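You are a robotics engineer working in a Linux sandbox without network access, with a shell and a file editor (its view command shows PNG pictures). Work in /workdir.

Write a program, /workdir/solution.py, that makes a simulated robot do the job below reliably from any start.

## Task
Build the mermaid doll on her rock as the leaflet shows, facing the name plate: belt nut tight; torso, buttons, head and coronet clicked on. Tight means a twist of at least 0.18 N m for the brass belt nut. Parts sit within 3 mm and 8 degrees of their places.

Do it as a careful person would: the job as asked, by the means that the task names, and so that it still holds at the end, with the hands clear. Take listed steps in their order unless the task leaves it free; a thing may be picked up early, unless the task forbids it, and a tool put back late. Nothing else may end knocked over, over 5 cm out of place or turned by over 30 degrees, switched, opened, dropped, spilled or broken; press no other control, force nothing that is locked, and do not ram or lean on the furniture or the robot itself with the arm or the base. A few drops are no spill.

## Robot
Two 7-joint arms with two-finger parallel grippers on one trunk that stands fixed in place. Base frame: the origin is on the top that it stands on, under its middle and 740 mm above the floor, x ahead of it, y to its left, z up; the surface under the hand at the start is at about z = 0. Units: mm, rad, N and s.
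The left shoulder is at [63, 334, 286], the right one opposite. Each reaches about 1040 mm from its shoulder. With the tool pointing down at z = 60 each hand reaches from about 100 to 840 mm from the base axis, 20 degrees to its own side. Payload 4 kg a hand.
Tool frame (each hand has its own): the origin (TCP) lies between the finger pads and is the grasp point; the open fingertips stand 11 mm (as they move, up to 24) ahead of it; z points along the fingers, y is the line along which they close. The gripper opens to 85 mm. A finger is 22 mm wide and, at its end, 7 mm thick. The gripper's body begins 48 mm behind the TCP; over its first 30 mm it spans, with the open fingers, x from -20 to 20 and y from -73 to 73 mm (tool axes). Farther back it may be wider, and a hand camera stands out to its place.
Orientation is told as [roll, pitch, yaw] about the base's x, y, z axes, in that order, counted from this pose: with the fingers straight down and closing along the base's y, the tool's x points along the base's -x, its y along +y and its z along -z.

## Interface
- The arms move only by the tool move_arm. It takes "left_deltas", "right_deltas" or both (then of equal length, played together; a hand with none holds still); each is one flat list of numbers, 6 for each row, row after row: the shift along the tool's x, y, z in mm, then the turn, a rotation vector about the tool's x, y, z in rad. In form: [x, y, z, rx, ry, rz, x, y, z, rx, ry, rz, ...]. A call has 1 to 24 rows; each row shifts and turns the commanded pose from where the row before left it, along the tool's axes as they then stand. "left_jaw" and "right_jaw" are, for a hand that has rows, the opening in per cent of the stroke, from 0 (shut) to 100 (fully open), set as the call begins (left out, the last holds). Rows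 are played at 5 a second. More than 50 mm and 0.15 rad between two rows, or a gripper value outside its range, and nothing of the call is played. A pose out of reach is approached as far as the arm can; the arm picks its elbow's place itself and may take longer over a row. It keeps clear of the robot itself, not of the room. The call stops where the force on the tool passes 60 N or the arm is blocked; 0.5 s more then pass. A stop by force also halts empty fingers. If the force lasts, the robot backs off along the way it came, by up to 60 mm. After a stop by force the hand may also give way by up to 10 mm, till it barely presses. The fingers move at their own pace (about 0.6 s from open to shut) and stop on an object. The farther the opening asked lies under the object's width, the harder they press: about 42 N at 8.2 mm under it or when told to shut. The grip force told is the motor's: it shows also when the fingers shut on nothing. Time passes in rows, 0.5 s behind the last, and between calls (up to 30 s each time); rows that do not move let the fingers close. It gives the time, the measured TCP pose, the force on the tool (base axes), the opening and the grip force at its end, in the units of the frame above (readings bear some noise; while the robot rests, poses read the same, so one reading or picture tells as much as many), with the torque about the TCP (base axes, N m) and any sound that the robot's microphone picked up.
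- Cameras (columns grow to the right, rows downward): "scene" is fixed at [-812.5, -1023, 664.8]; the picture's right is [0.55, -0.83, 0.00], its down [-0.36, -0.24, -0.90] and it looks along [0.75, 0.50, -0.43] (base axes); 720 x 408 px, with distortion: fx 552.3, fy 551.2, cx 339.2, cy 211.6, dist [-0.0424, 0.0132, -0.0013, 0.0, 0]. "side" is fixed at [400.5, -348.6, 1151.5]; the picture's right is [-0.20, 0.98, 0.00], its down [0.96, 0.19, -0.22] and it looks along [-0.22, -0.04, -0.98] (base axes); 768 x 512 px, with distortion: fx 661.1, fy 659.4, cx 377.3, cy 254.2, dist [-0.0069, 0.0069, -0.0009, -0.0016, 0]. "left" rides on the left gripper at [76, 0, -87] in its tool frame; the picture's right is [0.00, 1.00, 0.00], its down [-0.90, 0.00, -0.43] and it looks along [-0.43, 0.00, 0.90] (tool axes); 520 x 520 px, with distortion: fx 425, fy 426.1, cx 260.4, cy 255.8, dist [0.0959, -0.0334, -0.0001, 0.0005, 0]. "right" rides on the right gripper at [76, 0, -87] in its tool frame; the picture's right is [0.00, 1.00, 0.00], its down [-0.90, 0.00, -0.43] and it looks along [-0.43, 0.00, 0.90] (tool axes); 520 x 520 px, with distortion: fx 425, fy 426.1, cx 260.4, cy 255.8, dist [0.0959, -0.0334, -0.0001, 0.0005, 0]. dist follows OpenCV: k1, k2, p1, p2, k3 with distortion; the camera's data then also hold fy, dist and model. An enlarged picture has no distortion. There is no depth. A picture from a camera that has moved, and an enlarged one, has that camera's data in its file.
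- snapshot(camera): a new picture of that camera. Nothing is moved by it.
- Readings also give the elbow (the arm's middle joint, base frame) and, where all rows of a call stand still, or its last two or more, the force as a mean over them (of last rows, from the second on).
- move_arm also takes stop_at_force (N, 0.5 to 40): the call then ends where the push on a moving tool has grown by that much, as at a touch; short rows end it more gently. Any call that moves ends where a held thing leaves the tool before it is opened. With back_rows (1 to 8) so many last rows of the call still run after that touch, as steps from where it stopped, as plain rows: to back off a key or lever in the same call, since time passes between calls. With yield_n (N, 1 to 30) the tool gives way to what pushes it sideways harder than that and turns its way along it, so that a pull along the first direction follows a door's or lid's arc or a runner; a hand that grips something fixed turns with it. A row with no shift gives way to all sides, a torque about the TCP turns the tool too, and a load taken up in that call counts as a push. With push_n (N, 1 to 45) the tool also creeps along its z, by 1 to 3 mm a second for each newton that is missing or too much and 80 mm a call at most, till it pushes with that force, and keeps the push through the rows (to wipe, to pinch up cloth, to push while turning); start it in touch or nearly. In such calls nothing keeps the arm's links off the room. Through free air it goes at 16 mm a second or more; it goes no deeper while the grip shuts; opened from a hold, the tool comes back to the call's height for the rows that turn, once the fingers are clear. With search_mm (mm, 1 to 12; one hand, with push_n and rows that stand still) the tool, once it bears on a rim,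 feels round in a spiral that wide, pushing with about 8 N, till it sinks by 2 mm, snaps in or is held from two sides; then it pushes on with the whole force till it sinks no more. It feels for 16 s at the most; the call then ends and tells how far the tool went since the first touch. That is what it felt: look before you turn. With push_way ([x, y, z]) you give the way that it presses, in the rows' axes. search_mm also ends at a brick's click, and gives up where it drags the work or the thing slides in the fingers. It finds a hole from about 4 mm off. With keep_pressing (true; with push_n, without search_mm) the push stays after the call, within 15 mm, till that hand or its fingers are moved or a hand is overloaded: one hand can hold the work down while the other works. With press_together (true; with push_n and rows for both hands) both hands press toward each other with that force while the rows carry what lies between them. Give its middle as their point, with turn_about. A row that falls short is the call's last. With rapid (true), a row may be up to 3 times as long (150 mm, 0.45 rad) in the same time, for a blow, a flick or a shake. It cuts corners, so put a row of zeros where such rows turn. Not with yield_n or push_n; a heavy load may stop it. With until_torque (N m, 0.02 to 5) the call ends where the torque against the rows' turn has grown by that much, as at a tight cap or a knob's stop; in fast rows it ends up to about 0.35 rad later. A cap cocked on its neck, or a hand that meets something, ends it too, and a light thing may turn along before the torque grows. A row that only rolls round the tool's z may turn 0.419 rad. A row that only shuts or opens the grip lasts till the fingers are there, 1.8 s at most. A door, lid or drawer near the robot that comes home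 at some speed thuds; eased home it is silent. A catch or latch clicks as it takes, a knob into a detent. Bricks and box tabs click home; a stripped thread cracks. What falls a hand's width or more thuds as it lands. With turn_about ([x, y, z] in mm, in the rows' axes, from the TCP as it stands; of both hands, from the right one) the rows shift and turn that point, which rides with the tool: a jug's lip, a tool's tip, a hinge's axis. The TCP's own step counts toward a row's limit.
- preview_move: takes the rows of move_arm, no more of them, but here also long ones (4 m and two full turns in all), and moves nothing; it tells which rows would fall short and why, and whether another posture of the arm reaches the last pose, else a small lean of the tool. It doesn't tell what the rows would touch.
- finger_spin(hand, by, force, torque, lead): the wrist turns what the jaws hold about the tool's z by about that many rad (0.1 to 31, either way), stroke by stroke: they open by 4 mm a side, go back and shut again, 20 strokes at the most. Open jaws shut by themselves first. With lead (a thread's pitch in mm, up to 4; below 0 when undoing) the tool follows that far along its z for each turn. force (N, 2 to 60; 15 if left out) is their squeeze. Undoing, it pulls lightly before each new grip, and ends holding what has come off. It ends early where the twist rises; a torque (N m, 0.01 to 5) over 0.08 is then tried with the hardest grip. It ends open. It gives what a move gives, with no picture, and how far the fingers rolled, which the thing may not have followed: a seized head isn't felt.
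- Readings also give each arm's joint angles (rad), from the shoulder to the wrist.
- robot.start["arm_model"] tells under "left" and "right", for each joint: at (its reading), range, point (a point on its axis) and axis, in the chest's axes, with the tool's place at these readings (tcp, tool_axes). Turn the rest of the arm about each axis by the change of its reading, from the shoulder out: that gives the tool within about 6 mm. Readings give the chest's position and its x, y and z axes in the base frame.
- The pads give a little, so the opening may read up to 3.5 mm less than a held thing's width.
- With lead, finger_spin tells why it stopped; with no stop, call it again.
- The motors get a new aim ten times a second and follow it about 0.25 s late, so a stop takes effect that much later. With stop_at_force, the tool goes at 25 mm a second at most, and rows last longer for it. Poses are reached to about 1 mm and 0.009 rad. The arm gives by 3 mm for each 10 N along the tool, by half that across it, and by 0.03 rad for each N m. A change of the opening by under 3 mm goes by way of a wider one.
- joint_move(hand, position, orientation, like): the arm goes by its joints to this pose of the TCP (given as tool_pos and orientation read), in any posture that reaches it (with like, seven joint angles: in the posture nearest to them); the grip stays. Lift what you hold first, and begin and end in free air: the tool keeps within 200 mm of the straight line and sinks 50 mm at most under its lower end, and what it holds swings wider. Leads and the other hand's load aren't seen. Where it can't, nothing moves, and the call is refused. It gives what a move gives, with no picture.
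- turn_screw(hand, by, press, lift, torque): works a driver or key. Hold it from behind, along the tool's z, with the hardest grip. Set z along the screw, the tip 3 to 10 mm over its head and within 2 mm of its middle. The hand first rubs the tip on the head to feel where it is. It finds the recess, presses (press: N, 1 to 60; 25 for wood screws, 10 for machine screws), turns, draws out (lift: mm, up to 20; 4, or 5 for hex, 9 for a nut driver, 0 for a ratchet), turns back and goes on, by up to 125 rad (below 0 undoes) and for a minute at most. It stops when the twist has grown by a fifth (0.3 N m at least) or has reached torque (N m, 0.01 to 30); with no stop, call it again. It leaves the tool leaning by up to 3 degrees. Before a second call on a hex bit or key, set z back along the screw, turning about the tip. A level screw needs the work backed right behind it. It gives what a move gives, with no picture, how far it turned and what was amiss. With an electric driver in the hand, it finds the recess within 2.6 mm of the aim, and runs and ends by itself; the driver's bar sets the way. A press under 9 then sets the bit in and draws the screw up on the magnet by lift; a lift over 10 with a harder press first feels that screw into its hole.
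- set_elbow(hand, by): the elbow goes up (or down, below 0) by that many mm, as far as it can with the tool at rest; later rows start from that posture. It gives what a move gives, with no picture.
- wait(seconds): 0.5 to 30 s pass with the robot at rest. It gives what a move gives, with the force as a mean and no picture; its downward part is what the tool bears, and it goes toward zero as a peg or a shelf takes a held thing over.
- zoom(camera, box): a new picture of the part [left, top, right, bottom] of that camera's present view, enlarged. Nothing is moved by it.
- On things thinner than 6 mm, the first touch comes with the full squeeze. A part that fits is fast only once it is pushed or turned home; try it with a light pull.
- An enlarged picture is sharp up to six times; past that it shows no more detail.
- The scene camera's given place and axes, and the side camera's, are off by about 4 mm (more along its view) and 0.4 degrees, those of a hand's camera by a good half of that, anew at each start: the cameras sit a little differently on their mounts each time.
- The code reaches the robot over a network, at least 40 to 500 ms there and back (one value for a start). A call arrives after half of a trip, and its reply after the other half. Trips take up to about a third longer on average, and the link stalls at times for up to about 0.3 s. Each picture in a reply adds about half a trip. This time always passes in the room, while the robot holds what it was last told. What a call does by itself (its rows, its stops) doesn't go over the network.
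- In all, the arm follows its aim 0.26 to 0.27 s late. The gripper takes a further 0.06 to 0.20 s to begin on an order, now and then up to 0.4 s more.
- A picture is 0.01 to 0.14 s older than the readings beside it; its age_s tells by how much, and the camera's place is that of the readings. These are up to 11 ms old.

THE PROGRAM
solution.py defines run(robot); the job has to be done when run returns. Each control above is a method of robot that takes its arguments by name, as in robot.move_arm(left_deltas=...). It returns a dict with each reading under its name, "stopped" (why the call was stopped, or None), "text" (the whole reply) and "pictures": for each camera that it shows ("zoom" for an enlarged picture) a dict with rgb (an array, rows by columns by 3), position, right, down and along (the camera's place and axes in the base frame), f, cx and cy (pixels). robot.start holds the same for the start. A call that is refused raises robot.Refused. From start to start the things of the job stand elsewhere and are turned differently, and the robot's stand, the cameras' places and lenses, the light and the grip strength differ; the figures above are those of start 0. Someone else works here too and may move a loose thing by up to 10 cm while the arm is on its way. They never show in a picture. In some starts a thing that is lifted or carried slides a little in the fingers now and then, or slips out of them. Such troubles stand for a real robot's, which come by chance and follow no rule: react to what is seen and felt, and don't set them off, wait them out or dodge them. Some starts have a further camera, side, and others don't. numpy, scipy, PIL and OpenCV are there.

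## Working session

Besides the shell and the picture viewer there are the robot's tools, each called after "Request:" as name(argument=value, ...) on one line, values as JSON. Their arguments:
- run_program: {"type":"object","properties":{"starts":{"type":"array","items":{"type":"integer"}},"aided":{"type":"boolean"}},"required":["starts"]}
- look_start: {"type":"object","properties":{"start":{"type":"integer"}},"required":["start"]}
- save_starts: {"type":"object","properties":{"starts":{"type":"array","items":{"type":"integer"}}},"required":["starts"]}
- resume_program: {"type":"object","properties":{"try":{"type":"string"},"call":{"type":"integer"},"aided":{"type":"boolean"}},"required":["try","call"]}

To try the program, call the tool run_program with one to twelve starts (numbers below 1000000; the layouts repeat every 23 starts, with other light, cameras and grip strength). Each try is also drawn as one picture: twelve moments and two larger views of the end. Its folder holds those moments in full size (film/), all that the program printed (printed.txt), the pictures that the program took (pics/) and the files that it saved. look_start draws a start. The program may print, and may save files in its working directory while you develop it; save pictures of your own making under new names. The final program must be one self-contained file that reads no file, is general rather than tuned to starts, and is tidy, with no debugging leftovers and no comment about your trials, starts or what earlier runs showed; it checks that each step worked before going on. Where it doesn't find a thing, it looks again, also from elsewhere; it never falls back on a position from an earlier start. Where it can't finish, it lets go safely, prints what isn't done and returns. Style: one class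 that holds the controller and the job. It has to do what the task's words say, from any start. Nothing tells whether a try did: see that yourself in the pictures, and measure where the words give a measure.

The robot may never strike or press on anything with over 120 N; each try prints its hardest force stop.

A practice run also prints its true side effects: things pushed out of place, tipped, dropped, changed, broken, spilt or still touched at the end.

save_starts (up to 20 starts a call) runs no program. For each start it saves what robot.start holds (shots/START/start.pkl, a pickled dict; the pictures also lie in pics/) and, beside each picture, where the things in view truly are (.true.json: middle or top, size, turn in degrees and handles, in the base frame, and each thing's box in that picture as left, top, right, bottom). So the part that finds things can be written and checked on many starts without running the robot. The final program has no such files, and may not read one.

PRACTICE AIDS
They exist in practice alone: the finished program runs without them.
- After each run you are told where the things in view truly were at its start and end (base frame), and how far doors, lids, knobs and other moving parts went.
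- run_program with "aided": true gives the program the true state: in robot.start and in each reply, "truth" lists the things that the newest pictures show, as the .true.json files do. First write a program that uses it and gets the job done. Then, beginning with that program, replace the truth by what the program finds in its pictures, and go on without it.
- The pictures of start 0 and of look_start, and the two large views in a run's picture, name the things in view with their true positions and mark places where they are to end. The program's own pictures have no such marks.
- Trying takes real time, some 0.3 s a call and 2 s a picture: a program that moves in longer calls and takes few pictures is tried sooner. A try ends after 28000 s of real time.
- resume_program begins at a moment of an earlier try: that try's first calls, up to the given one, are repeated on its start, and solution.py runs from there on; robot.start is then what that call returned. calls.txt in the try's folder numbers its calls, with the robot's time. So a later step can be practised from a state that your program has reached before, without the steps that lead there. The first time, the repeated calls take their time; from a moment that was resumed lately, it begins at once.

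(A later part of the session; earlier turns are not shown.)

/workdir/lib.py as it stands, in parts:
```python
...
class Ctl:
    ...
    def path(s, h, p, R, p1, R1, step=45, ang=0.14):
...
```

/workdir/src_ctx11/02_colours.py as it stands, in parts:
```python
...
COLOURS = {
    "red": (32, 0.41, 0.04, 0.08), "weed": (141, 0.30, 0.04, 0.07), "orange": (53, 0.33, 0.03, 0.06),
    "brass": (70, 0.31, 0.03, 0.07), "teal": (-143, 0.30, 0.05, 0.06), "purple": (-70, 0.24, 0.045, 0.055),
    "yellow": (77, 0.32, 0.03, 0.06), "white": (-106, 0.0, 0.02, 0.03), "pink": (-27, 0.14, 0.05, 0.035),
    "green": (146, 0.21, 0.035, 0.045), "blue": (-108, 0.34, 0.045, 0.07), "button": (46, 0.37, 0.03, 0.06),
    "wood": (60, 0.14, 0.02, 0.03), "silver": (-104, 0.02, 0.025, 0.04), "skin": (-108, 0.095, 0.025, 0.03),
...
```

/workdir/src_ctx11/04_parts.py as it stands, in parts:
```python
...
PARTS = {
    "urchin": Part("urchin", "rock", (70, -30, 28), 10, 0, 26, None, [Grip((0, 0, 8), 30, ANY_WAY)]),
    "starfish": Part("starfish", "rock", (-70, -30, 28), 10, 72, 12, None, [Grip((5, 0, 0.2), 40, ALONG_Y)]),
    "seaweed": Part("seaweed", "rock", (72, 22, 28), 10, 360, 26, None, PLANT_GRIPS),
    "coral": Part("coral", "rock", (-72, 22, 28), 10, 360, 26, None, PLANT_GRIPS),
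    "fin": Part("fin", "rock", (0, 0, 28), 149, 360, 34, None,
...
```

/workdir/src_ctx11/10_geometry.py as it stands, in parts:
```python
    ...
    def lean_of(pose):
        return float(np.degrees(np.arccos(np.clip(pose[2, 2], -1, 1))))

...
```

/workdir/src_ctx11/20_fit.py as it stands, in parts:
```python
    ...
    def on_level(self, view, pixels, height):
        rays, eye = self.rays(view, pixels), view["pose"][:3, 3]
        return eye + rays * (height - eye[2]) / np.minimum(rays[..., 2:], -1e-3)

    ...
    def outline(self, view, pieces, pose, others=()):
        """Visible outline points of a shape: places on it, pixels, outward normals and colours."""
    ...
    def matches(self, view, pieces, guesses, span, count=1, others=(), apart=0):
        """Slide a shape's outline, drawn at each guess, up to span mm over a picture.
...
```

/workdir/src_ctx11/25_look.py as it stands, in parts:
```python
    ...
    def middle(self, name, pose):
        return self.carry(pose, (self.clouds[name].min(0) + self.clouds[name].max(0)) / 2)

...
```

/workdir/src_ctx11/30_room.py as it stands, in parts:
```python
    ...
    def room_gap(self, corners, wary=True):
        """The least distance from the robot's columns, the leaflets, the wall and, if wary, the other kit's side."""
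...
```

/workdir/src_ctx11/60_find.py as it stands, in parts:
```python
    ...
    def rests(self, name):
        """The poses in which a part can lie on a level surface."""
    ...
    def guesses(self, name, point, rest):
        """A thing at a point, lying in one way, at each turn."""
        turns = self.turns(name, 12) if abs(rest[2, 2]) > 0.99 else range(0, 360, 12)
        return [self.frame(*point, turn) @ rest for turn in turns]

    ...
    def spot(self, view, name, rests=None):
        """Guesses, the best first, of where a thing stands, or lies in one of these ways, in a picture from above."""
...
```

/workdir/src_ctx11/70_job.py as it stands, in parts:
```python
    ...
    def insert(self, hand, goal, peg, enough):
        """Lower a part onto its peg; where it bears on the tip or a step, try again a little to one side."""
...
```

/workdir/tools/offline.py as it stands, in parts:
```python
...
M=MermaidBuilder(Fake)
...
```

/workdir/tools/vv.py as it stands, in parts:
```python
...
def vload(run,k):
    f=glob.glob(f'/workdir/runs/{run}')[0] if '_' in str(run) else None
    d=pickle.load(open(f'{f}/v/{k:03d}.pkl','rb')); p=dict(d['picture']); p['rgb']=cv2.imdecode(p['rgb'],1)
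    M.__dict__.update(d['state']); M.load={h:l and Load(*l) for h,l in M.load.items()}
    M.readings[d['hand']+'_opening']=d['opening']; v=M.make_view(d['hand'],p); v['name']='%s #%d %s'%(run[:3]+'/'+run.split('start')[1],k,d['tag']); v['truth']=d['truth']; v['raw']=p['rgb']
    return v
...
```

```bash
cd /workdir; cat src/25_look.py src/50_plan.py
```

```text
    # ------------------------------------------------------------------ pictures

    def table_colour(self, rgb):
        """The commonest colour of a picture that shows mostly table."""
        pixels = cv2.resize(rgb, None, fx=0.25, fy=0.25, interpolation=cv2.INTER_AREA).reshape(-1, 3).astype(float)
        pixels = pixels[pixels.sum(1) > 0.6 * np.percentile(pixels.sum(1), 70)]
        chroma = self.chroma(pixels)
        middle = np.median(chroma, axis=0)
        for radius in (0.04, 0.025, 0.015, 0.015):
            distance = np.linalg.norm(chroma - middle, axis=1)
            near = distance <= max(radius, np.percentile(distance, 10))
            middle = chroma[near].mean(0)
        return np.median(pixels[near], axis=0)

    def make_view(self, hand, picture):
        """A hand's picture without distortion and with the table's colour as grey, its camera and the fingers in it."""
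        rgb, centre = picture["rgb"], np.array([picture["cx"], picture["cy"]])
        if "dist" in picture:
            given = np.array([[picture["f"], 0, centre[0]], [0, picture["fy"], centre[1]], [0, 0, 1]])
            plain = np.array([[picture["f"], 0, centre[0]], [0, picture["f"], centre[1]], [0, 0, 1]])
            grid = cv2.initUndistortRectifyMap(given, np.array(picture["dist"], float), None, plain,
                                               rgb.shape[1::-1], cv2.CV_32FC1)
            rgb = cv2.remap(rgb, *grid, cv2.INTER_CUBIC, borderMode=cv2.BORDER_REPLICATE)
        if hand not in self.white:
            self.white[hand] = self.table_colour(rgb)
        axes = Rotation.from_matrix(np.c_[picture["right"], picture["down"], picture["along"]])
        pose = self.twist(np.r_[picture["position"], axes.as_rotvec()])
        tool = pose @ np.linalg.inv(CAMERA)
        fingers = self.shape([("hand", "box", *box * [1, 1, side, side, 1, 1])
                              for box in self.hand_boxes(self.opening(hand))[:4] for side in (1, -1)])
        pose = pose @ self.mount[hand]
        return dict(rgb=(rgb / self.white[hand]).astype(np.float32), f=picture["f"], centre=centre, pose=pose,
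                    inverse=np.linalg.inv(pose), tool=tool, side=hand, hand=[(fingers, tool)], blurred={})

    def snapshot(self, hand):
        return self.make_view(hand, self.call("snapshot", camera=hand)["pictures"][hand])

    def close_up(self, hand, points, margin):
        """An enlarged picture of these points with a margin (mm) round them."""
        lens = self.robot.start["pictures"][hand]
        seen = self.carry(np.linalg.inv(self.tool(hand) @ CAMERA @ self.mount[hand]), points)
        depth = np.maximum(seen[:, 2:], 60)
        flat = seen[:, :2] / depth
        flat *= 1 + lens["dist"][0] * np.minimum((flat ** 2).sum(1, keepdims=True), 0.5)
        pixels, rim = flat * lens["f"] + [lens["cx"], lens["cy"]], margin * lens["f"] / depth
        low, high = np.clip([(pixels - rim).min(0), (pixels + rim).max(0)], 0, PICTURE)
        half = np.clip((high - low).max() / 2, PICTURE / 12, PICTURE / 2 - 1)
        middle = np.clip((low + high) / 2, half + 0.5, PICTURE - half - 0.5)
        box = np.r_[middle - half, middle + half].tolist()
        return self.make_view(hand, self.call("zoom", camera=hand, box=box)["pictures"]["zoom"])

    def viewpoints(self, hand, point, distance, tilts):
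        """Free poses of a hand that show a point from this distance: what each costs, its tilt and the pose."""
        points, found = self.obstacles(), []
        for tilt, heading in itertools.product(tilts, range(0, 360, 20)):
            pose = self.frame(yaw=heading, pitch=-tilt) @ POINTING_DOWN
            pose = self.shifted(pose, point - self.carry(pose @ CAMERA, [0, -0.08 * distance, distance]))
            if self.gap(hand, pose, STROKE, points, 1) > 20 and not self.failures(hand, pose):
                found.append((self.strain(hand, pose), tilt, pose))
        return found

    def is_hidden(self, point, eye, without):
        """Whether a known thing lies between an eye and a point."""
        way, points = (eye - point) / np.linalg.norm(eye - point), self.obstacles(without) - point
        along = points @ way
        return ((along > 20) & (np.linalg.norm(points - along[:, None] * way, axis=1) < 12)).any()

    def go_and_see(self, first, point, distance, tilts, name=None):
        """Bring this hand, or else the other, to the handiest pose that shows a point, past all but a named part."""
        for hand in [first] if self.load[first] else sorted(HANDS, key=lambda hand: hand != first):
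            now, found = np.linalg.inv(self.aim[hand]), []
            for k, (cost, tilt, pose) in enumerate(self.viewpoints(hand, point, distance, tilts)):
                cost += 0.2 * abs(tilt - tilts[0]) + 3 * np.linalg.norm(self.untwist(now @ pose)[3:])
                found.append((cost + 15 * bool(name and self.is_hidden(point, (pose @ CAMERA)[:3, 3], name)), k, pose))
            if found:
                self.use(hand)
                self.travel(hand, min(found)[2], None if self.load[hand] else STROKE)
                return hand
        raise Setback("there is no view of that place")

    def company(self, view, *without):
        """The shapes and poses of the known things in a view."""
        poses, load, found = dict(self.poses), self.load[view["side"]], []
        if load:
            poses[load.name] = view["tool"] @ load.pose
        for name, pose in poses.items():
            pixels = self.project(view, self.carry(pose, self.clouds[name]))
            if name not in without and (pixels.max(0) > -20).all() and (pixels.min(0) < PICTURE + 20).all():
                found.append((self.shapes[name], pose))
        return found

    def middle(self, name, pose):
        return self.carry(pose, (self.clouds[name].min(0) + self.clouds[name].max(0)) / 2)

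    def turned(self, pose, turn):
        """A pose turned about the vertical through its origin."""
        return self.shifted(self.frame(yaw=turn) @ self.shifted(pose, -pose[:3, 3]), pose[:3, 3])

    def flipped(self, name, pose):
        """A part's pose with its ends changed over."""
        return pose @ self.frame(z=self.clouds[name][:, 2].max(), roll=180)

    def upright(self, pose):
        return self.frame(*pose[:3, 3], self.yaw_of(pose))

    def is_tipped(self, pose):
        return self.lean_of(pose) > TIPPED

    @staticmethod
    def best(matches):
        return max(matches, key=lambda match: match.score)
    # ------------------------------------------------------------------ choosing a grip

    def pinch(self, point, heading, tilt, width):
        """The tool's pose for a grip at a point, whose z is its height over what the part lies on."""
        (x, y, z), sin, cos = point, np.sin(np.radians(abs(tilt))), np.cos(np.radians(tilt))
        floor = min(0.5 * z - 1.5, 1.2) if z > 0 else -np.inf
        corner = z - 11 * sin - 8 * cos
        if abs(z) > 4:
            cross = min(8 * sin / cos + max(floor - corner, 0) * sin, 5.5 + 0.3 * max(abs(tilt) - 34, 0), 10)
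        else:
            cross = min(abs(tilt), 5.5 + abs(tilt) / 8, 9.5)
        tip = self.frame(x, y, max(corner, floor) + (11 - cross) * sin, heading, -tilt) @ POINTING_DOWN
        return tip @ self.frame(-np.sign(tilt) * cross, 0, -self.fingertip(width))

    def grips(self, name, pose, tilt, every):
        """Poses of the tool at this tilt in the frame of a part that lies at this pose, each with the part's width."""
        part, cloud, tipped = PARTS[name], self.clouds[name], self.is_tipped(pose)
        lie = self.shifted(pose, -UP * self.carry(pose, cloud)[:, 2].min()) if tipped else np.eye(4)
        leeway = list(itertools.product((0, 3), (0, 4, -4, 7, -7))) if tipped else [(0, 0)]
        for place, width, closings, most in part.grips[:None if every else 1]:
            for spin, closing in itertools.product(self.spins(name) if part.period else [np.eye(4)], closings):
                x, y, z = (lie @ spin @ self.frame(yaw=closing))[:3, 1]
                if abs(z) > 0.2 or abs(tilt) > most:
                    continue
                point, heading = self.carry(lie @ spin, place), np.degrees(np.arctan2(-x, y))
                for wider, aside in leeway:
                    tool = self.pinch(point + np.array([y, -x, 0]) * aside, heading, tilt, width + wider)
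                    grip = np.linalg.inv(lie) @ tool
                    across, _, along = self.carry(np.linalg.inv(tool), point)
                    if aside and (abs(across) > 9 or along > self.fingertip(width) - 2.5):
                        continue
                    if self.hand_gap(grip, width + wider, cloud) > -0.75:
                        yield grip, width + wider
                        break

    def seat(self, name):
        """Where a part is to end."""
        part = PARTS[name]
        place = self.carry(self.poses[part.host], part.place)
        return self.frame(*place, self.yaw_of(self.poses["torso" if name.endswith("arm") else "rock"]))

    def strain(self, hand, pose):
        """A cost for coming near the ends of the joints' ranges."""
        angles = np.abs(self.posture(hand, pose))
        return 25 * np.maximum([angles[6] - 2.4, angles[5] - 1.8, 0.3 - angles[5], angles[3] - 2.25, 0.7 - angles[3],
                                angles[4] - 1.1, angles[0] - 1.7], 0).sum()

    def failures(self, hand, pose):
        """How often a hand has failed to get to about this pose."""
        return sum(other == hand and np.linalg.norm(failed[:2, 3] - pose[:2, 3]) < 25
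                   and np.linalg.norm(failed[:3, :3] - pose[:3, :3]) < 0.5 for other, failed in self.failed)

    def awkwardness(self, hand, pose, opening, rise, points, spare=1):
        """What it costs to come straight down to a pose from so far above it."""
        least, slant = np.inf, np.hypot(*pose[:2, 2])
        for height in np.linspace(0, rise, 2 + int(rise * max(slant / 11, 1 / 45))):
            least = min(least, self.gap(hand, self.shifted(pose, UP * height), opening, points, spare))
            if least < (2.3 if spare else -2):
                return np.inf
        return 60 / max(least, 0.3) + self.strain(hand, pose) + 15 * self.failures(hand, pose)

    def fall(self, name, grip, width):
        """How far above its seat a part must be let go for its rod to stay clear of the hand."""
        peg = PARTS[name].peg
        for height in range(30, int(peg) + 4, 3):
            if self.hand_gap(grip, width + 8, UP[None] * height) < 7:
                return max(peg + 3 - height, 0)
        return 0

    def around(self, name, pose):
        """Points on the other things near a part at this pose, without the peg that goes through it."""
        points = self.obstacles(name)
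        out = np.linalg.norm(points[:, :2] - pose[:2, 3], axis=1)
        return points[(out > 4) & (out < 330)]

    def spins(self, name):
        """The turns about its own axis that leave a part looking the same."""
        return [self.frame(yaw=turn) for turn in range(0, 360, PARTS[name].period or 15)]

    def ending(self, hand, name, grip, width, goal, points, spare=1):
        """What it costs to bring a part, gripped so, down on its peg."""
        fall, tool, part = self.fall(name, grip, width), goal @ grip, PARTS[name]
        cost = self.awkwardness(hand, self.shifted(tool, UP * fall), width + 8, part.peg - fall + 40, points, spare)
        if cost < np.inf and self.posture(hand, self.shifted(tool, UP * (part.peg + 70)), 0.5) is None:
            cost += 20
        return cost + fall * (0.4 if part.period else 0.02)

    def takes(self, name, pose, hand, tilt, every, spare):
        """The ways for a hand at this tilt to take a part that lies at this pose."""
        points = self.around(name, pose)
        for grip, width in self.grips(name, pose, tilt, every):
            cost = self.awkwardness(hand, pose @ grip, width + 12, 70, points, spare)
            if cost < np.inf:
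                cost += (1.2 if name == "starfish" else 0.35) * abs(tilt) + 3 * (tilt > 0) + 3 * (hand != self.hand)
                yield Choice(cost + 8 * (width != PARTS[name].grips[0].width), hand, grip, width)

    def all_takes(self, name, tilts, spare=1):
        """The ways for either hand to take a part from where it lies, the handiest first."""
        return sorted((choice for tilt, hand in itertools.product(tilts, HANDS)
                       for choice in self.takes(name, self.poses[name], hand, tilt, True, spare)),
                      key=lambda choice: choice.cost)

    def choose(self, name, pose, spare=1):
        """The best way to take a part from this pose and fit it with the same grip, or None."""
        goal, best, tipped, endings = self.seat(name), None, self.is_tipped(pose), {}
        points = self.around(name, goal)
        tilts = STEEP * (name in HANGING) if tipped else [tilt for tilt in TILTS if abs(tilt) <= PARTS[name].tilt]
        for tilt, hand in itertools.product(tilts, HANDS):
            if best and 0.35 * abs(tilt) + 4 > best.cost:
                continue
            for choice, spin in itertools.product(self.takes(name, pose, hand, tilt, tipped, spare), self.spins(name)):
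                grip = spin @ choice.grip
                key = (hand, choice.width, *grip[:3, :3].round(2).ravel() + 0.0)
                if key not in endings:
                    endings[key] = self.ending(hand, name, grip, choice.width, goal, points, spare)
                swing = abs(self.wrap(self.yaw_of(goal @ spin) - self.yaw_of(pose)))
                lean = self.lean_of(grip @ POINTING_DOWN) * tipped
                cost = choice.cost + endings[key] + 0.02 * swing + (lean / 14) ** 2
                if cost < (best.cost if best else np.inf) and lean < 62:
                    best = choice._replace(cost=cost)
        return best

    def clearance(self, name, pose, points):
        """The least level distance of a part at this pose from other things and from the room."""
        own = self.carry(pose, self.clouds[name])
        low = points[(points[:, 2] > own[:, 2].min() + 3) & (points[:, 2] < own[:, 2].max() + 10)]
        gaps = cKDTree(own[:, :2]).query(low[:, :2], distance_upper_bound=60)[0]
        return min(self.room_gap(own), gaps.min(initial=60))

    def choose_slide(self, name):
        """A grip with which a part can be slid over the table to a handier place, and that place."""
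        pose, points = self.poses[name], self.around(name, self.poses[name])
        takes = self.all_takes(name, TILTS)
        least = min(self.clearance(name, pose, points) - 0.5, 6)
        for length in (50, 90, 130, 170):
            found = []
            for heading in np.radians(np.arange(0, 360, 20)):
                way = self.line(pose, self.shifted(pose, length * np.r_[np.cos(heading), np.sin(heading), 0]), 10)
                if all(self.clearance(name, step, points) > least for step in way[1:]):
                    found.append((self.clearance(name, way[-1], points), heading, way))
            for _, _, way in sorted(found, reverse=True)[:6]:
                choice = next((choice for choice in takes if all(
                    self.gap(choice.hand, step @ choice.grip, choice.width + 12, points) > 2 for step in way)), None)
                after = choice and self.choose(name, way[-1])
                if after and after.cost < 36:
                    return choice, way[-1]
        return None, None

    def weight_centre(self, name):
        is_round = name == "head" or not PARTS[name].period
        return self.clouds[name].mean(0) * (UP if is_round else 1)

    def toppling(self, name):
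        """For each of a part's directions, the likely lean at which it comes to rest if let go with that one up."""
        heights = ((self.weight_centre(name) - self.clouds[name]) @ DIRECTIONS.T).max(0)
        near = cKDTree(DIRECTIONS).query(DIRECTIONS, 60 if name in HANGING else 19)[1]
        lower = near[np.arange(len(near)), heights[near[:, :9]].argmin(1)]
        for _ in range(7):
            lower = lower[lower]
        return np.degrees(np.arccos(DIRECTIONS[lower, 2]))[near].mean(1)

    def rightings(self, name, grip, width):
        """Ways to set down a part gripped so, the most upright first: a cost, the tool's tilt and its height."""
        held, tilts = np.linalg.inv(grip), np.arange(-72, 46, 3)
        ups = np.array([-np.sin(np.radians(tilts)), 0 * tilts, -np.cos(np.radians(tilts))])
        leans = np.degrees(np.arccos(np.clip(held[:3, 2] @ ups, -1, 1)))
        ends = self.rest_leans[name][(DIRECTIONS @ grip[:3, :3] @ ups).argmax(0)]
        foot = (self.carry(held, self.clouds[name]) @ ups).min(0)
        drops = np.maximum(foot - (self.hand_corners(np.eye(4), width + 8) @ ups).min(0) + 1, 0)
        costs = 1.9 * ends + 0.3 * np.abs(leans - ends) if name in HANGING else 0.7 * ends + 0.6 * leans
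        costs += (tilts / 14) ** 2 + 1.5 * drops
        return sorted(np.c_[costs, tilts, drops - foot][drops < 11].tolist())

    def retreat(self, hand):
        """How far a hand must draw back from its part for that to be free to fall over."""
        name, held, width = self.load[hand]
        reach = np.linalg.norm(self.carry(held, self.clouds[name]) - UP * self.fingertip(width), axis=1).max()
        return min(reach + 15, 90) if self.lean_of(held @ POINTING_DOWN) > 30 else 0

    def choose_place(self, hand):
        """The tool's pose for setting a held part down on a free spot of the table, as upright as can be."""
        name, held, width = self.load[hand]
        points, now, back = self.obstacles(), self.aim[hand][:3, 3], self.frame(z=-self.retreat(hand))
        spots = self.carry(self.room, list(itertools.product(range(-380, 421, 50), range(-230, 121, 50), [0])))
        spots = [spot for spot in spots[cKDTree(points[:, :2]).query(spots[:, :2])[0] > 65]
                 if self.room_gap(spot[None]) > 80]
        for _, tilt, height in self.rightings(name, np.linalg.inv(held), width):
            found, tools = [], []
            for spot in spots:
                near = points[np.abs(points - spot)[:, :2].max(1) < 330]
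                for turn in range(0, 360, 20):
                    tool = self.frame(*spot[:2], height, turn, -tilt) @ POINTING_DOWN
                    cost = self.awkwardness(hand, tool, width + 8, 44, near) + 0.02 * np.linalg.norm(spot - now)
                    cost += 0.1 * max(170 - spot[0], 0)
                    found += [(cost, len(found), tool)] * bool(cost < np.inf)
            for _, _, tool in sorted(found):
                if (len(tools) < 15 and all(np.linalg.norm((tool - other) * [80, 80, 80, 1]) > 90 for other in tools)
                        and self.awkwardness(hand, tool @ back, width + 8, 70, points) < np.inf
                        and any(self.above(hand, self.shifted(tool, UP * 45), 340, width, points))):
                    if self.is_handy(name, tool @ held):
                        return tool
                    tools.append(tool)
            if tools:
                return tools[0]
        raise Setback("there is no free place for the %s" % name)

    def is_handy(self, name, pose):
        """Whether a part that is let go at this pose would then be easy to fit or, if it stays tipped, to right."""
        lean, rest = self.lean_of(pose), self.rest_leans[name][(DIRECTIONS @ pose[2, :3]).argmax()]
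        if PARTS[name].host not in self.poses or name in HANGING and not 45 < lean < 70:
            return True
        if rest > 30 and name not in HANGING:
            return any(self.lean_of(choice.grip @ POINTING_DOWN) < max(lean - 25, 42)
                       for hand, tilt in itertools.product(HANDS, (-42, 41))
                       for choice in self.takes(name, pose, hand, tilt, True, 1))
        choice = self.choose(name, pose if name in HANGING else self.frame(*pose[:2, 3], 0, self.yaw_of(pose)))
        return choice is not None and choice.cost < (70 if name in HANGING else 36)

    def rakes(self, name):
        """Ways to drag a part into the open, the best first: a hand, its pose, the stroke and whether it presses."""
        pose, points = self.poses[name], self.obstacles(name)
        own = self.carry(pose, self.clouds[name])
        ways = [self.frame(yaw=heading)[:3, 0] for heading in range(0, 360, 20)]
        rooms = np.array([[self.clearance(name, self.shifted(pose, way * length), points)
                           for length in (0, 10, 25, 45, 70)] for way in ways])
        for k in np.argsort(-rooms.sum(1)):
            along = (own - own.mean(0)) @ ways[k]
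            if rooms[k].min() < min(rooms[k, 0], 4) - 1:
                continue
            for ahead in (along.min() - 12, 0.4 * along.min(), 0, 0.35 * along.max(), 0.65 * along.max()):
                spot = own.mean(0) + ways[k] * ahead
                under = own[np.linalg.norm((own - spot)[:, :2], axis=1) < 5, 2]
                spot[2], presses = under.max(initial=own[:, 2].min() + 5), len(under) > 0
                ends = [self.frame(*spot + ways[k] * length) for length in (0, 35, 75)]
                if presses or ahead < 0:
                    choice = self.choose_poke(name, (0, 0, 0), 0, ends, -4 if presses else 1, STEEP, 0.2)
                    if choice:
                        yield choice.hand, ends[0] @ choice.grip, ways[k] * 75, presses

    def choose_poke(self, name, place, opening, poses, clear=-np.inf, tilts=TILTS, spare=1):
        """The handiest way to keep the fingertips at a place in a frame that takes these poses, or None."""
        points, own, best = self.obstacles(name), self.carry(self.poses[name], self.clouds[name]), None
        for tilt, heading, hand in itertools.product(tilts, ANY_WAY, HANDS):
            cost, least = 0.35 * abs(tilt) + 3 * (hand != self.hand), best.cost if best else np.inf
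            tip = self.frame(*place, heading, -tilt) @ POINTING_DOWN
            tip = tip @ self.frame(-7 * np.sign(tilt), 0, -self.fingertip(opening))
            if cost + 2 * len(poses) < least and self.hand_gap(poses[0] @ tip, opening, own) > clear:
                for pose in poses:
                    cost += self.awkwardness(hand, pose @ tip, opening, 45, points, spare) if cost < least else 0
                if cost < least:
                    best = Choice(cost, hand, tip, opening)
        return best
```

```bash
cd /workdir/tools; cat > /tmp/sp.py <<'E'
import sys; sys.path.insert(0,'/workdir/tools')
from vv import *
import time
for k in (206,210,215):
    v=vload('028_start475',k); name='coronet'; rests=M.rests(name); print(k,len(rests),[round(M.lean_of(r)) for r in rests], M.missing[name][:3,3].round())
    under=M.on_level(v,v['centre']-[0,30],0)
    g=[x for r in rests for x in M.guesses(name,under,r)]
    t=time.time(); ms=M.matches(v,M.shapes[name],g,np.inf,25,(),20); print(time.time()-t)
    for m in ms: print('  ',round(m.score,2),M.middle(name,m.pose).round(),round(M.lean_of(m.pose)),round(M.room_gap(M.middle(name,m.pose)[None])))
    print([M.middle(name,p).round() for p in M.spot(v,name,rests)])
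E
python3 /tmp/sp.py; python3 vv.py 3 420 028_start475 n 206-209 215 216
```

```text
206 4 [0, 180, 83, 108] [ 153. -158.   32.]
2.5411269664764404
   0.98 [50. 60. 10.] 83 6
   0.95 [271. 115.  10.] 83 198
   0.94 [273. 142.  10.] 83 200
   0.93 [266.  66.  10.] 83 195
   0.92 [193. 135.  10.] 83 163
   0.92 [281.  81.  10.] 83 185
   0.91 [190. 165.  10.] 83 163
   0.91 [-106.  -56.   11.] 108 48
   0.91 [  1. -16.  11.] 108 -56
   0.91 [-106.    4.   10.] 83 34
   0.91 [186. 206.  10.] 83 130
   0.91 [-19. -29.  10.] 83 -37
   0.91 [  95. -395.   10.] 83 27
   0.9 [-61.   7.  10.] 83 -11
   0.89 [-167.  -88.   11.] 108 117
   0.89 [-84. -86.  10.] 83 48
   0.89 [44.  8. 11.] 108 -28
   0.89 [-110.  -17.   10.] 83 39
   0.89 [235.  22.  11.] 108 164
   0.88 [318.  -6.  10.] 83 141
   0.88 [198.  68.  10.] 83 138
   0.88 [-87.  16.  10.] 83 16
   0.88 [295. -14.  10.] 83 160
   0.88 [-167.  -15.   11.] 108 96
   0.88 [-137.   15.   10.] 83 65
[array([50., 60., 10.]), array([-106.,  -56.,   11.])]
210 4 [0, 180, 83, 108] [ 153. -158.   32.]
1.446540117263794
   0.98 [605. 252.  10.] 83 -25
   0.98 [108. 164.  10.] 83 124
   0.97 [546. 551.  10.] 83 -25
   0.97 [570. 560.  10.] 83 -29
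   0.97 [337. 511.  10.] 83 0
   0.97 [395. 502.  10.] 83 0
   0.96 [189.  18.  10.] 83 118
   0.96 [449. 494.  10.] 83 0
   0.96 [427. 497.  10.] 83 0
   0.96 [286. 519.  10.] 83 0
   0.96 [314. 515.  10.] 83 0
   0.96 [369. 506.  10.] 83 0
   0.96 [633.  75.  10.] 83 -119
   0.95 [574. 530.  10.] 83 -25
   0.95 [342.  21.  10.] 83 124
   0.95 [256. 204.  10.] 83 186
   0.95 [303. 208.  10.] 83 183
   0.94 [156. 195.  10.] 83 119
   0.94 [95. 67. 10.] 83 44
   0.94 [326. 195.  10.] 83 161
   0.94 [518.  54.  10.] 83 -22
   0.94 [241. 190.  10.] 83 182
   0.92 [556. 274.  10.] 83 -11
   0.92 [135. 139.  10.] 83 122
   0.92 [119.  95.  10.] 83 80
[array([337., 511.,  10.]), array([395., 502.,  10.]), array([189.,  18.,  10.])]
215 4 [0, 180, 83, 108] [ 153. -158.   32.]
1.441265344619751
   0.99 [ 204. -352.   10.] 83 99
   0.98 [-77.  70.  10.] 83 32
   0.97 [ 494. -122.   10.] 83 -26
   0.96 [66. 28. 10.] 83 0
   0.96 [ 101. -471.   10.] 83 100
   0.96 [189.  67.  10.] 83 129
   0.95 [195.  45.  10.] 83 128
   0.95 [-30.  67.  10.] 83 1
   0.95 [358. 131.  10.] 83 125
   0.95 [  22. -464.   10.] 83 92
   0.94 [ 488. -102.   10.] 83 -18
   0.94 [355. 152.  10.] 83 131
   0.94 [22. 66. 10.] 83 -3
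   0.94 [ 264. -416.   10.] 83 174
   0.93 [-41.  87.  10.] 83 24
   0.93 [206.  26.  10.] 83 135
   0.92 [50. 47. 10.] 83 -3
   0.92 [341. 178.  10.] 83 146
   0.92 [  33. -381.   10.] 83 11
   0.92 [-29.  41.  10.] 83 -21
   0.92 [-9. 37. 10.] 83 -34
   0.92 [ 241. -412.   10.] 83 151
   0.91 [367. 107.  10.] 83 114
   0.91 [ 2. 75. 10.] 83 3
   0.91 [ 190. -412.   10.] 83 107
[array([189.,  67.,  10.]), array([195.,  45.,  10.]), array([358., 131.,  10.])]
```

View /tmp/g.png

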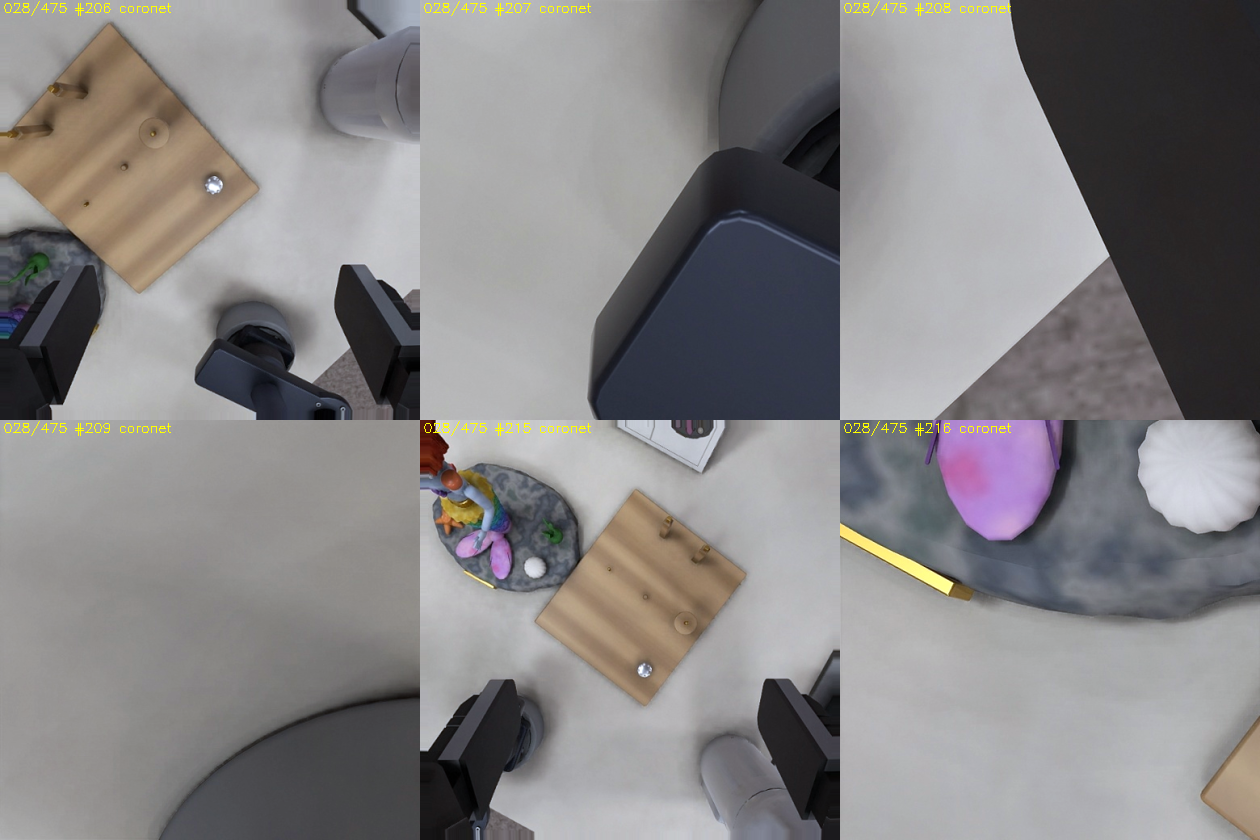

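```bash
cd /workdir; cat src/02_colours.py src/03_shapes.py; sed -n 1,119p src/10_geometry.py | sed -n 50,119p; cat > /tmp/sp2.py <<'E'
import sys; sys.path.insert(0,'/workdir/tools')
from vv import *
v=vload('028_start475',206)
under=M.on_level(v,v['centre']-[0,30],0)
for name in PARTS:
    pieces=M.shapes[name]; colour = next(piece["colour"] for piece in pieces if piece["colour"] in COLOURS); out=[]
    for r in M.rests(name):
        n=[];an=[]
        for g in M.guesses(name,under,r):
            l=M.outline(v,pieces,g); own=l['colours']==colour; nx,ny=l['normals'][own].T; n.append(own.sum()); an.append(np.hypot((nx**2-ny**2).mean(),(2*nx*ny).mean()) if own.sum() else 0)
        out.append('%d:%d-%d/%.2f'%(M.lean_of(r),min(n),max(n),max(an)))
    print(name,colour,out)
E
python3 /tmp/sp2.py
```

```text
# Hue (degrees) and strength against the table's colour, and the spreads across and along the hue.
COLOURS = {
    "red": (32, 0.41, 0.04, 0.08), "weed": (141, 0.30, 0.04, 0.07), "orange": (53, 0.33, 0.03, 0.06),
    "brass": (70, 0.31, 0.03, 0.07), "teal": (-143, 0.30, 0.05, 0.06), "purple": (-70, 0.24, 0.045, 0.055),
    "yellow": (77, 0.32, 0.03, 0.06), "white": (-106, 0.0, 0.02, 0.03), "pink": (-27, 0.14, 0.05, 0.035),
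    "green": (146, 0.21, 0.035, 0.045), "blue": (-108, 0.34, 0.045, 0.07), "button": (46, 0.37, 0.03, 0.06),
    "wood": (60, 0.14, 0.02, 0.03), "silver": (-104, 0.02, 0.025, 0.04), "skin": (-108, 0.095, 0.025, 0.03),
    "yarn": (37, 0.60, 0.05, 0.11), "stone": (-110, 0.04, 0.03, 0.04), "gold": (70, 0.31, 0.03, 0.07),
    "iris": (-154, 0.23, 0.05, 0.08), "lips": (26, 0.28, 0.05, 0.11), "rouge": (12, 0.11, 0.04, 0.04),
}

# Colours that stand out by being lighter or darker than what is behind them.
LIGHTER, DARKER = ("white", "silver", "brass", "gold"), ("stone", "brass", "gold")
# How far a ribbed or toothed rim strays from the smooth outline.
ROUGHNESS = {"yellow": 0.9, "white": 0.35, "stone": 1.5, "yarn": 0.5}
# Convex pieces by colour. A lathe is x, y, depth to width, and pairs of radius and height; a tube is a row of
# x, y, z and radius; blades are a row of heading, foot and length, and one of per cent along, reach and half sizes;
# a skirt is pairs of radius and height, and a row of heading, radius and height along its hem.
# A piece whose colour is not listed above takes room and hides others, but isn't looked for.
_ARM = [("skin", "lathe", 0, 0, 1, [7.2, 0, 8.2, 2, 8.2, 8.1, 7, 10.1]),
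        ("skin", "tube", [-11.8, 0, 2.7, 5.4, -15.7, 0.6, -13, 5.5, -17.7, -0.5, -28.7, 4.9, -17.3, -8.3, -36.6, 4.5,
                          -16.1, -19.4, -43, 3.6]),
        ("skin", "egg", -15, -27.4, -46.5, 3.1, 7.6, 5.4, 0),
        ("fingers", "prism", -57, -45, [-16, -30, -13, -30, -12, -43, -16, -43])]
SHAPES = {
    "rock": [("brass", "lathe", 0, 0, 1, [2.9, 28, 2.9, 151.7, 2, 153.7]),
             ("brass", "lathe", 0, 0, 1, [2, 153.5, 2, 174.8, 1.3, 176.5]),
             ("brass", "mirror", "lathe", 70, -30, 1, [1.9, 28, 1.9, 36.8, 1.3, 38]),
             ("brass", "mirror", "lathe", 72, 22, 1, [1.9, 28, 1.9, 36.8, 1.3, 38]),
             ("plate", "box", -25, 25, -87, -82, 7, 19), ("base", "lathe", 0, 0, 0.765, [111, 0, 112, 15, 101, 28])],
    "boulder": [("stone", "lathe", 0, 0, 0.76, [108, 0, 109, 15, 101, 28])],
    "tray": [("wood", "box", -108.4, 98, -127.5, 118, 0, 8),
             ("post", "box", -39, -30, 85, 94, 8, 76), ("post", "box", 20, 29, 85, 94, 8, 76),
             ("post", "lathe", 62.7, 0, 1, [5.5, 8, 5.5, 73]), ("post", "lathe", 62.7, 0, 1, [2.3, 73, 2.3, 85]),
             ("post", "lathe", -34.6, 89.5, 1, [3, 76, 3, 88]), ("post", "lathe", 24.4, 89.5, 1, [3, 76, 3, 88])],
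    "urchin": [("white", "lathe", 0, 0, 1, [9.8, 0, 14.6, 4.5, 14.9, 9.5, 13.3, 14.9, 9.3, 18.1, 4, 19])],
    "starfish": [("orange", "lathe", 0, 0, 1, [9, 0, 9.2, 4.6, 8.9, 9.1, 6.1, 14]),
                 ("orange", "round", 5, "tube", [9.1, 0, 6.1, 5.3, 18.6, 0, 3.1, 2.5])],
    "seaweed": [("weed", "lathe", 0, 0, 1, [10.5, 0, 10.5, 8.8, 7.3, 14]),
                ("weed", "blades", [17, 13, 55.4, 137, 13, 43.2, 258, 13, 34.2],
                 [0, 1.5, 1.5, 1, 20, 5.4, 3.5, 2, 37, 8.1, 4.6, 2.2, 47, 7.2, 4.6, 2.4, 68, 4.7, 3.8, 1.6,
                  84, 6.7, 2.9, 1.3, 100, 9.2, 1.7, 0.8])],
    "coral": [("red", "lathe", 0, 0, 1, [10.5, 0, 10.5, 8.8, 7.3, 14]),
              ("red", "tube", [0, 0, 14.8, 4.8, 1.2, 0, 29.9, 4, 0, 0, 43.1, 3.4, -2, 0, 57.6, 2.9]),
              ("red", "tube", [1.6, 0, 25.3, 2.6, 8.6, 0, 32.5, 2.6, 10.9, 0, 42.5, 2.1]),
              ("red", "tube", [0.3, 0.4, 42.3, 2.8, 4.7, 7.2, 49.5, 2.6, 5.9, 9.3, 59.8, 2.1]),
              ("red", "tube", [-1.2, 1.1, 31.2, 2.7, -4.4, 7.2, 37.4, 2.8, -5.6, 9.4, 47.8, 2.1]),
              ("red", "tube", [-0.5, -1.6, 37.7, 3.6, -4.2, -7.1, 42.3, 2.5, -5.4, -9.6, 52.7, 2.1])],
    "fin": [("pink", "lathe", 0, 0, 1, [10.9, 0, 12.8, 2, 13, 8.4, 10.3, 12]),
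            ("pink", "egg", 0, -16.8, 5.9, 10.7, 10.6, 5.7, 0),
            ("pink", "mirror", "egg", 21, -41.9, 5.4, 30.5, 15.1, 5, -60)],
    "purple": [("purple", "lathe", 0, 0, 1, [11.5, 0, 13.3, 4, 15.2, 10, 16.1, 16, 16.5, 20.5, 14, 24])],
    "blue": [("blue", "lathe", 0, 0, 1, [15.1, 0, 17.1, 4, 19.2, 10, 20.4, 16, 21, 20.5, 18.7, 24])],
    "teal": [("teal", "lathe", 0, 0, 1, [19.9, 0, 21.5, 4, 23.6, 10, 24.5, 16, 25.1, 20.5, 22.5, 24])],
    "green": [("green", "lathe", 0, 0, 1, [23.7, 0, 25, 4, 26.4, 10, 26.8, 16, 27.1, 20.6, 24.8, 24])],
    "frill": [("yellow", "lathe", 0, 0, 1, [27.8, 0, 28.2, 4.5, 26.7, 8, 24.8, 10])],
    "nut": [("gold", "lathe", 0, 0, 1, [12.7, 0, 14.2, 1, 14.2, 9.5, 12.9, 12])],
    "torso": [("skin", "lathe", 0, 0, 0.8, [13.6, 0, 14.5, 3, 17.6, 32, 18.2, 40, 18, 50, 13.7, 54.3, 8, 55.6]),
              ("skin", "lathe", 0, 0, 1, [7.5, 54, 7.2, 63.9]),
              ("skin", "mirror", "box", 15, 32.2, -5.2, 5.2, 36.7, 43.5),
              ("brass", "mirror", "box", 25.7, 30.4, -2.4, 2.4, 43, 60),
              ("wood", "lathe", 0, 0, 1, [3.8, 62, 3.8, 78.4, 3.2, 79.6]),
              ("purple", "mirror", "egg", 10, -13.2, 35.7, 7, 2.5, 5.5, 16)],
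    "right arm": _ARM,
    "left arm": [(colour, "flip", *entry) for colour, *entry in _ARM],
    "button": [("button", "lathe", 0, 0, 1, [7.6, 0, 7.9, 0.7, 8, 7.4, 6.4, 8.9, 3, 10.3])],
    "necklace": [("silver", "lathe", 0, 0, 1, [10.4, 0, 11.4, 1.2, 11.4, 6.6, 10.4, 7.4]),
                 ("white", "round", 12, "tube", [11.5, 0, 3.9, 2.5])],
    "head": [("skin", "lathe", 0, 0, 1, [9.2, 0, 15.4, 5.8, 19.5, 15.2, 20.4, 25.6, 19.5, 35, 15.4, 42.4, 5, 45]),
             ("skin", "egg", 0, -19.8, 20, 1.8, 2.1, 3, 0), ("lips", "egg", 0, -17.4, 11.3, 4.3, 0.9, 2, 0),
             ("iris", "mirror", "egg", 8.3, -18.8, 25.9, 1.8, 0.5, 2, 24),
             ("rouge", "mirror", "egg", 11.2, -16.2, 17, 3.1, 0.5, 1.8, 35),
             ("brass", "lathe", 0, 0, 1, [2.4, 44, 2.4, 59.1, 1.5, 60.7])],
    "wig": [("yarn", "lathe", 0, 0, 1, [22.4, -7, 19.5, -2.5, 15.1, 1.3, 4, 2]),
            ("yarn", "mirror", "skirt", [21, -14, 17.5, 0, 23.4, -8.4, 28, -19.5],
             [-15, 28, -35, 12, 27.7, -35.5, 38, 27.3, -40.5, 64, 26.7, -53.5, 90, 27.4, -56.3])],
    "coronet": [("chrome", "lathe", 0, 0, 1, [9, 0, 9.5, 12]), ("silver", "lathe", 0, 0, 1, [10.4, 11.8, 9.2, 12.8]),
                ("white", "round", 8, "tube", [8.6, 0, 14.2, 1.6])],
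}

            radius, height = np.reshape(profile, (-1, 2)).T
            turn = np.linspace(0, 2 * np.pi, 40 if radius.max() > 6 else 16, endpoint=False)
            return [np.stack([x + np.outer(radius, np.cos(turn)), y + depth * np.outer(radius, np.sin(turn)),
                              np.outer(height, turn * 0 + 1)], -1).reshape(-1, 3)]
        if kind == "skirt":
            hems, pieces = np.reshape(size[1], (-1, 3)), []
            for ribs in np.linspace(hems[:-1], hems[1:], 4, axis=1):
                pieces.append(np.vstack([cls.carry(cls.frame(yaw=turn), [
                    (out, 0, z) for out, z in np.reshape([*size[0], radius, hem, radius - 4, hem], (-1, 2))])
                    for turn, radius, hem in ribs]))
            return pieces
        if kind == "box":
            return [np.array(list(itertools.product(size[0:2], size[2:4], size[4:6])), float)]
        if kind == "prism":
            rim = np.reshape(size[2], (-1, 2))
            return [np.vstack([np.c_[rim, np.full(len(rim), z)] for z in size[:2]])]
        if kind == "egg":
            return [cls.carry(cls.frame(*size[:3], size[6]), BALL * size[3:6])]
        if kind == "tube":
            balls = [node[:3] + BALL[::3] * node[3] for node in np.reshape(size[0], (-1, 4))]
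            return [np.vstack(pair) for pair in zip(balls, balls[1:])] or balls
        if kind == "blades":
            turn = np.linspace(0, 2 * np.pi, 12, endpoint=False)
            rings = np.array([[np.c_[out * np.cos(way) + a * np.cos(turn), out * np.sin(way) + b * np.sin(turn),
                                     foot + share / 100 * length + 0 * turn]
                               for share, out, a, b in np.reshape(size[1], (-1, 4))]
                              for way, foot, length in np.reshape(size[0], (-1, 3)) * [np.pi / 180, 1, 1]])
            return list(np.concatenate([rings[:, :-1], rings[:, 1:]], 2).reshape(-1, 24, 3))
        if kind == "round":
            count = size[0]
            return [cls.carry(cls.frame(yaw=360 * k / count), piece)
                    for k in range(count) for piece in cls.solid(*size[1:])]
        sides = {"mirror": (1, -1), "flip": (-1,)}[kind]
        return [piece * [side, 1, 1] for side in sides for piece in cls.solid(*size)]

    @classmethod
    def shape(cls, entries):
        """Convex pieces with their colours, bounding planes and bounding spheres."""
        pieces = []
        for colour, *entry in entries:
            for points in cls.solid(*entry):
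                middle = (points.min(0) + points.max(0)) / 2
                pieces.append(dict(colour=colour, points=points, middle=middle,
                                   radius=np.linalg.norm(points - middle, axis=1).max(),
                                   planes=np.unique(ConvexHull(points).equations.round(4), axis=0)))
        return pieces

    @staticmethod
    def cloud(pieces):
        """Points about 3 mm apart on a shape's surface, and sparser on broad pieces."""
        found = []
        for piece in pieces:
            points = piece["points"]
            pitch = 3.0 if np.median(np.ptp(points, axis=0)) < 80 else 8.0
            corners = points[ConvexHull(points).simplices]
            count = int(np.ceil(np.linalg.norm(corners - np.roll(corners, 1, 1), axis=-1).max() / pitch))
            shares = np.array([(a, b, count - a - b) for a in range(count + 1) for b in range(count + 1 - a)]) / count
            dense = np.vstack([points, np.einsum("sk,tkd->tsd", shares, corners).reshape(-1, 3)])
            found.append(dense[np.unique(np.round(dense / pitch), axis=0, return_index=True)[1]])
        return np.vstack(found)


    def merged(self, origin, poses):
        """One shape, in the frame of origin, from things at these poses."""
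        pieces = []
        for name, pose in poses.items():
            local = np.linalg.inv(origin) @ pose
            pieces += [dict(piece, points=self.carry(local, piece["points"]), middle=self.carry(local, piece["middle"]),
                            planes=piece["planes"] @ np.linalg.inv(local)) for piece in self.shapes[name]]
        return pieces
urchin white ['0:48-48/0.01', '180:49-49/0.01', '106:44-46/0.25']
starfish orange ['0:78-81/0.04', '180:78-81/0.03', '140:66-78/0.30']
seaweed weed ['0:68-94/0.47', '95:95-105/0.51', '95:94-105/0.50', '95:108-130/0.60', '91:102-139/0.60', '91:96-129/0.55', '91:103-133/0.57', '90:99-163/0.61', '90:100-110/0.52', '89:125-166/0.61', '86:110-127/0.56', '87:95-118/0.56']
coral red ['0:58-79/0.33', '94:121-135/0.52', '94:115-130/0.53', '88:109-123/0.52', '88:106-124/0.53', '88:123-133/0.52', '87:114-135/0.57', '89:109-128/0.51', '88:121-134/0.52', '86:113-125/0.51', '87:121-138/0.51', '88:111-124/0.51', '87:107-140/0.56']
fin pink ['0:159-175/0.25', '177:163-172/0.24', '88:104-118/0.85', '88:102-116/0.85', '89:96-106/0.80']
purple tail section purple ['0:55-55/0.00', '180:53-53/0.01', '72:54-56/0.11', '125:56-57/0.07']
blue tail section blue ['0:69-69/0.02', '180:67-67/0.01', '70:64-67/0.21']
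teal tail section teal ['0:83-83/0.02', '180:80-80/0.01', '70:74-79/0.30']
green tail section green ['0:90-90/0.00', '180:88-88/0.02', '76:79-85/0.39']
frill yellow ['0:90-90/0.01', '180:90-90/0.01', '84:69-74/0.71']
nut gold ['0:47-47/0.03', '180:47-47/0.02', '90:40-42/0.44', '117:42-46/0.32']
torso skin ['0:71-88/0.52', '86:110-129/0.12', '97:116-128/0.10', '63:71-87/0.55', '63:71-88/0.55', '144:78-94/0.44', '144:78-95/0.45', '180:77-100/0.45']
right arm skin ['95:105-112/0.41', '59:109-115/0.42', '114:109-118/0.41', '71:103-113/0.53', '83:94-108/0.62', '87:94-105/0.62', '124:107-115/0.56', '80:106-115/0.47', '122:104-113/0.63', '101:103-114/0.59']
left arm skin ['95:103-114/0.40', '59:110-116/0.41', '114:108-116/0.40', '71:103-114/0.53', '83:96-107/0.61', '87:94-106/0.62', '124:108-116/0.55', '80:105-115/0.45', '122:102-113/0.63', '101:102-112/0.59']
right button button ['0:27-27/0.06', '180:27-27/0.05', '89:25-25/0.31']
left button button ['0:27-27/0.06', '180:27-27/0.05', '89:25-25/0.31']
necklace silver ['0:24-25/0.09', '180:24-25/0.09', '90:20-26/0.90']
head skin ['0:68-72/0.10', '85:73-77/0.16', '118:76-77/0.14', '180:67-74/0.09']
wig yarn ['112:115-137/0.28', '88:116-146/0.24', '176:98-107/0.15', '34:110-129/0.29', '61:122-145/0.33', '33:117-148/0.29', '33:116-146/0.29', '90:137-166/0.31', '90:137-165/0.34']
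coronet silver ['0:22-26/0.11', '180:19-20/0.15', '83:8-17/1.00', '107:4-11/0.94']
```

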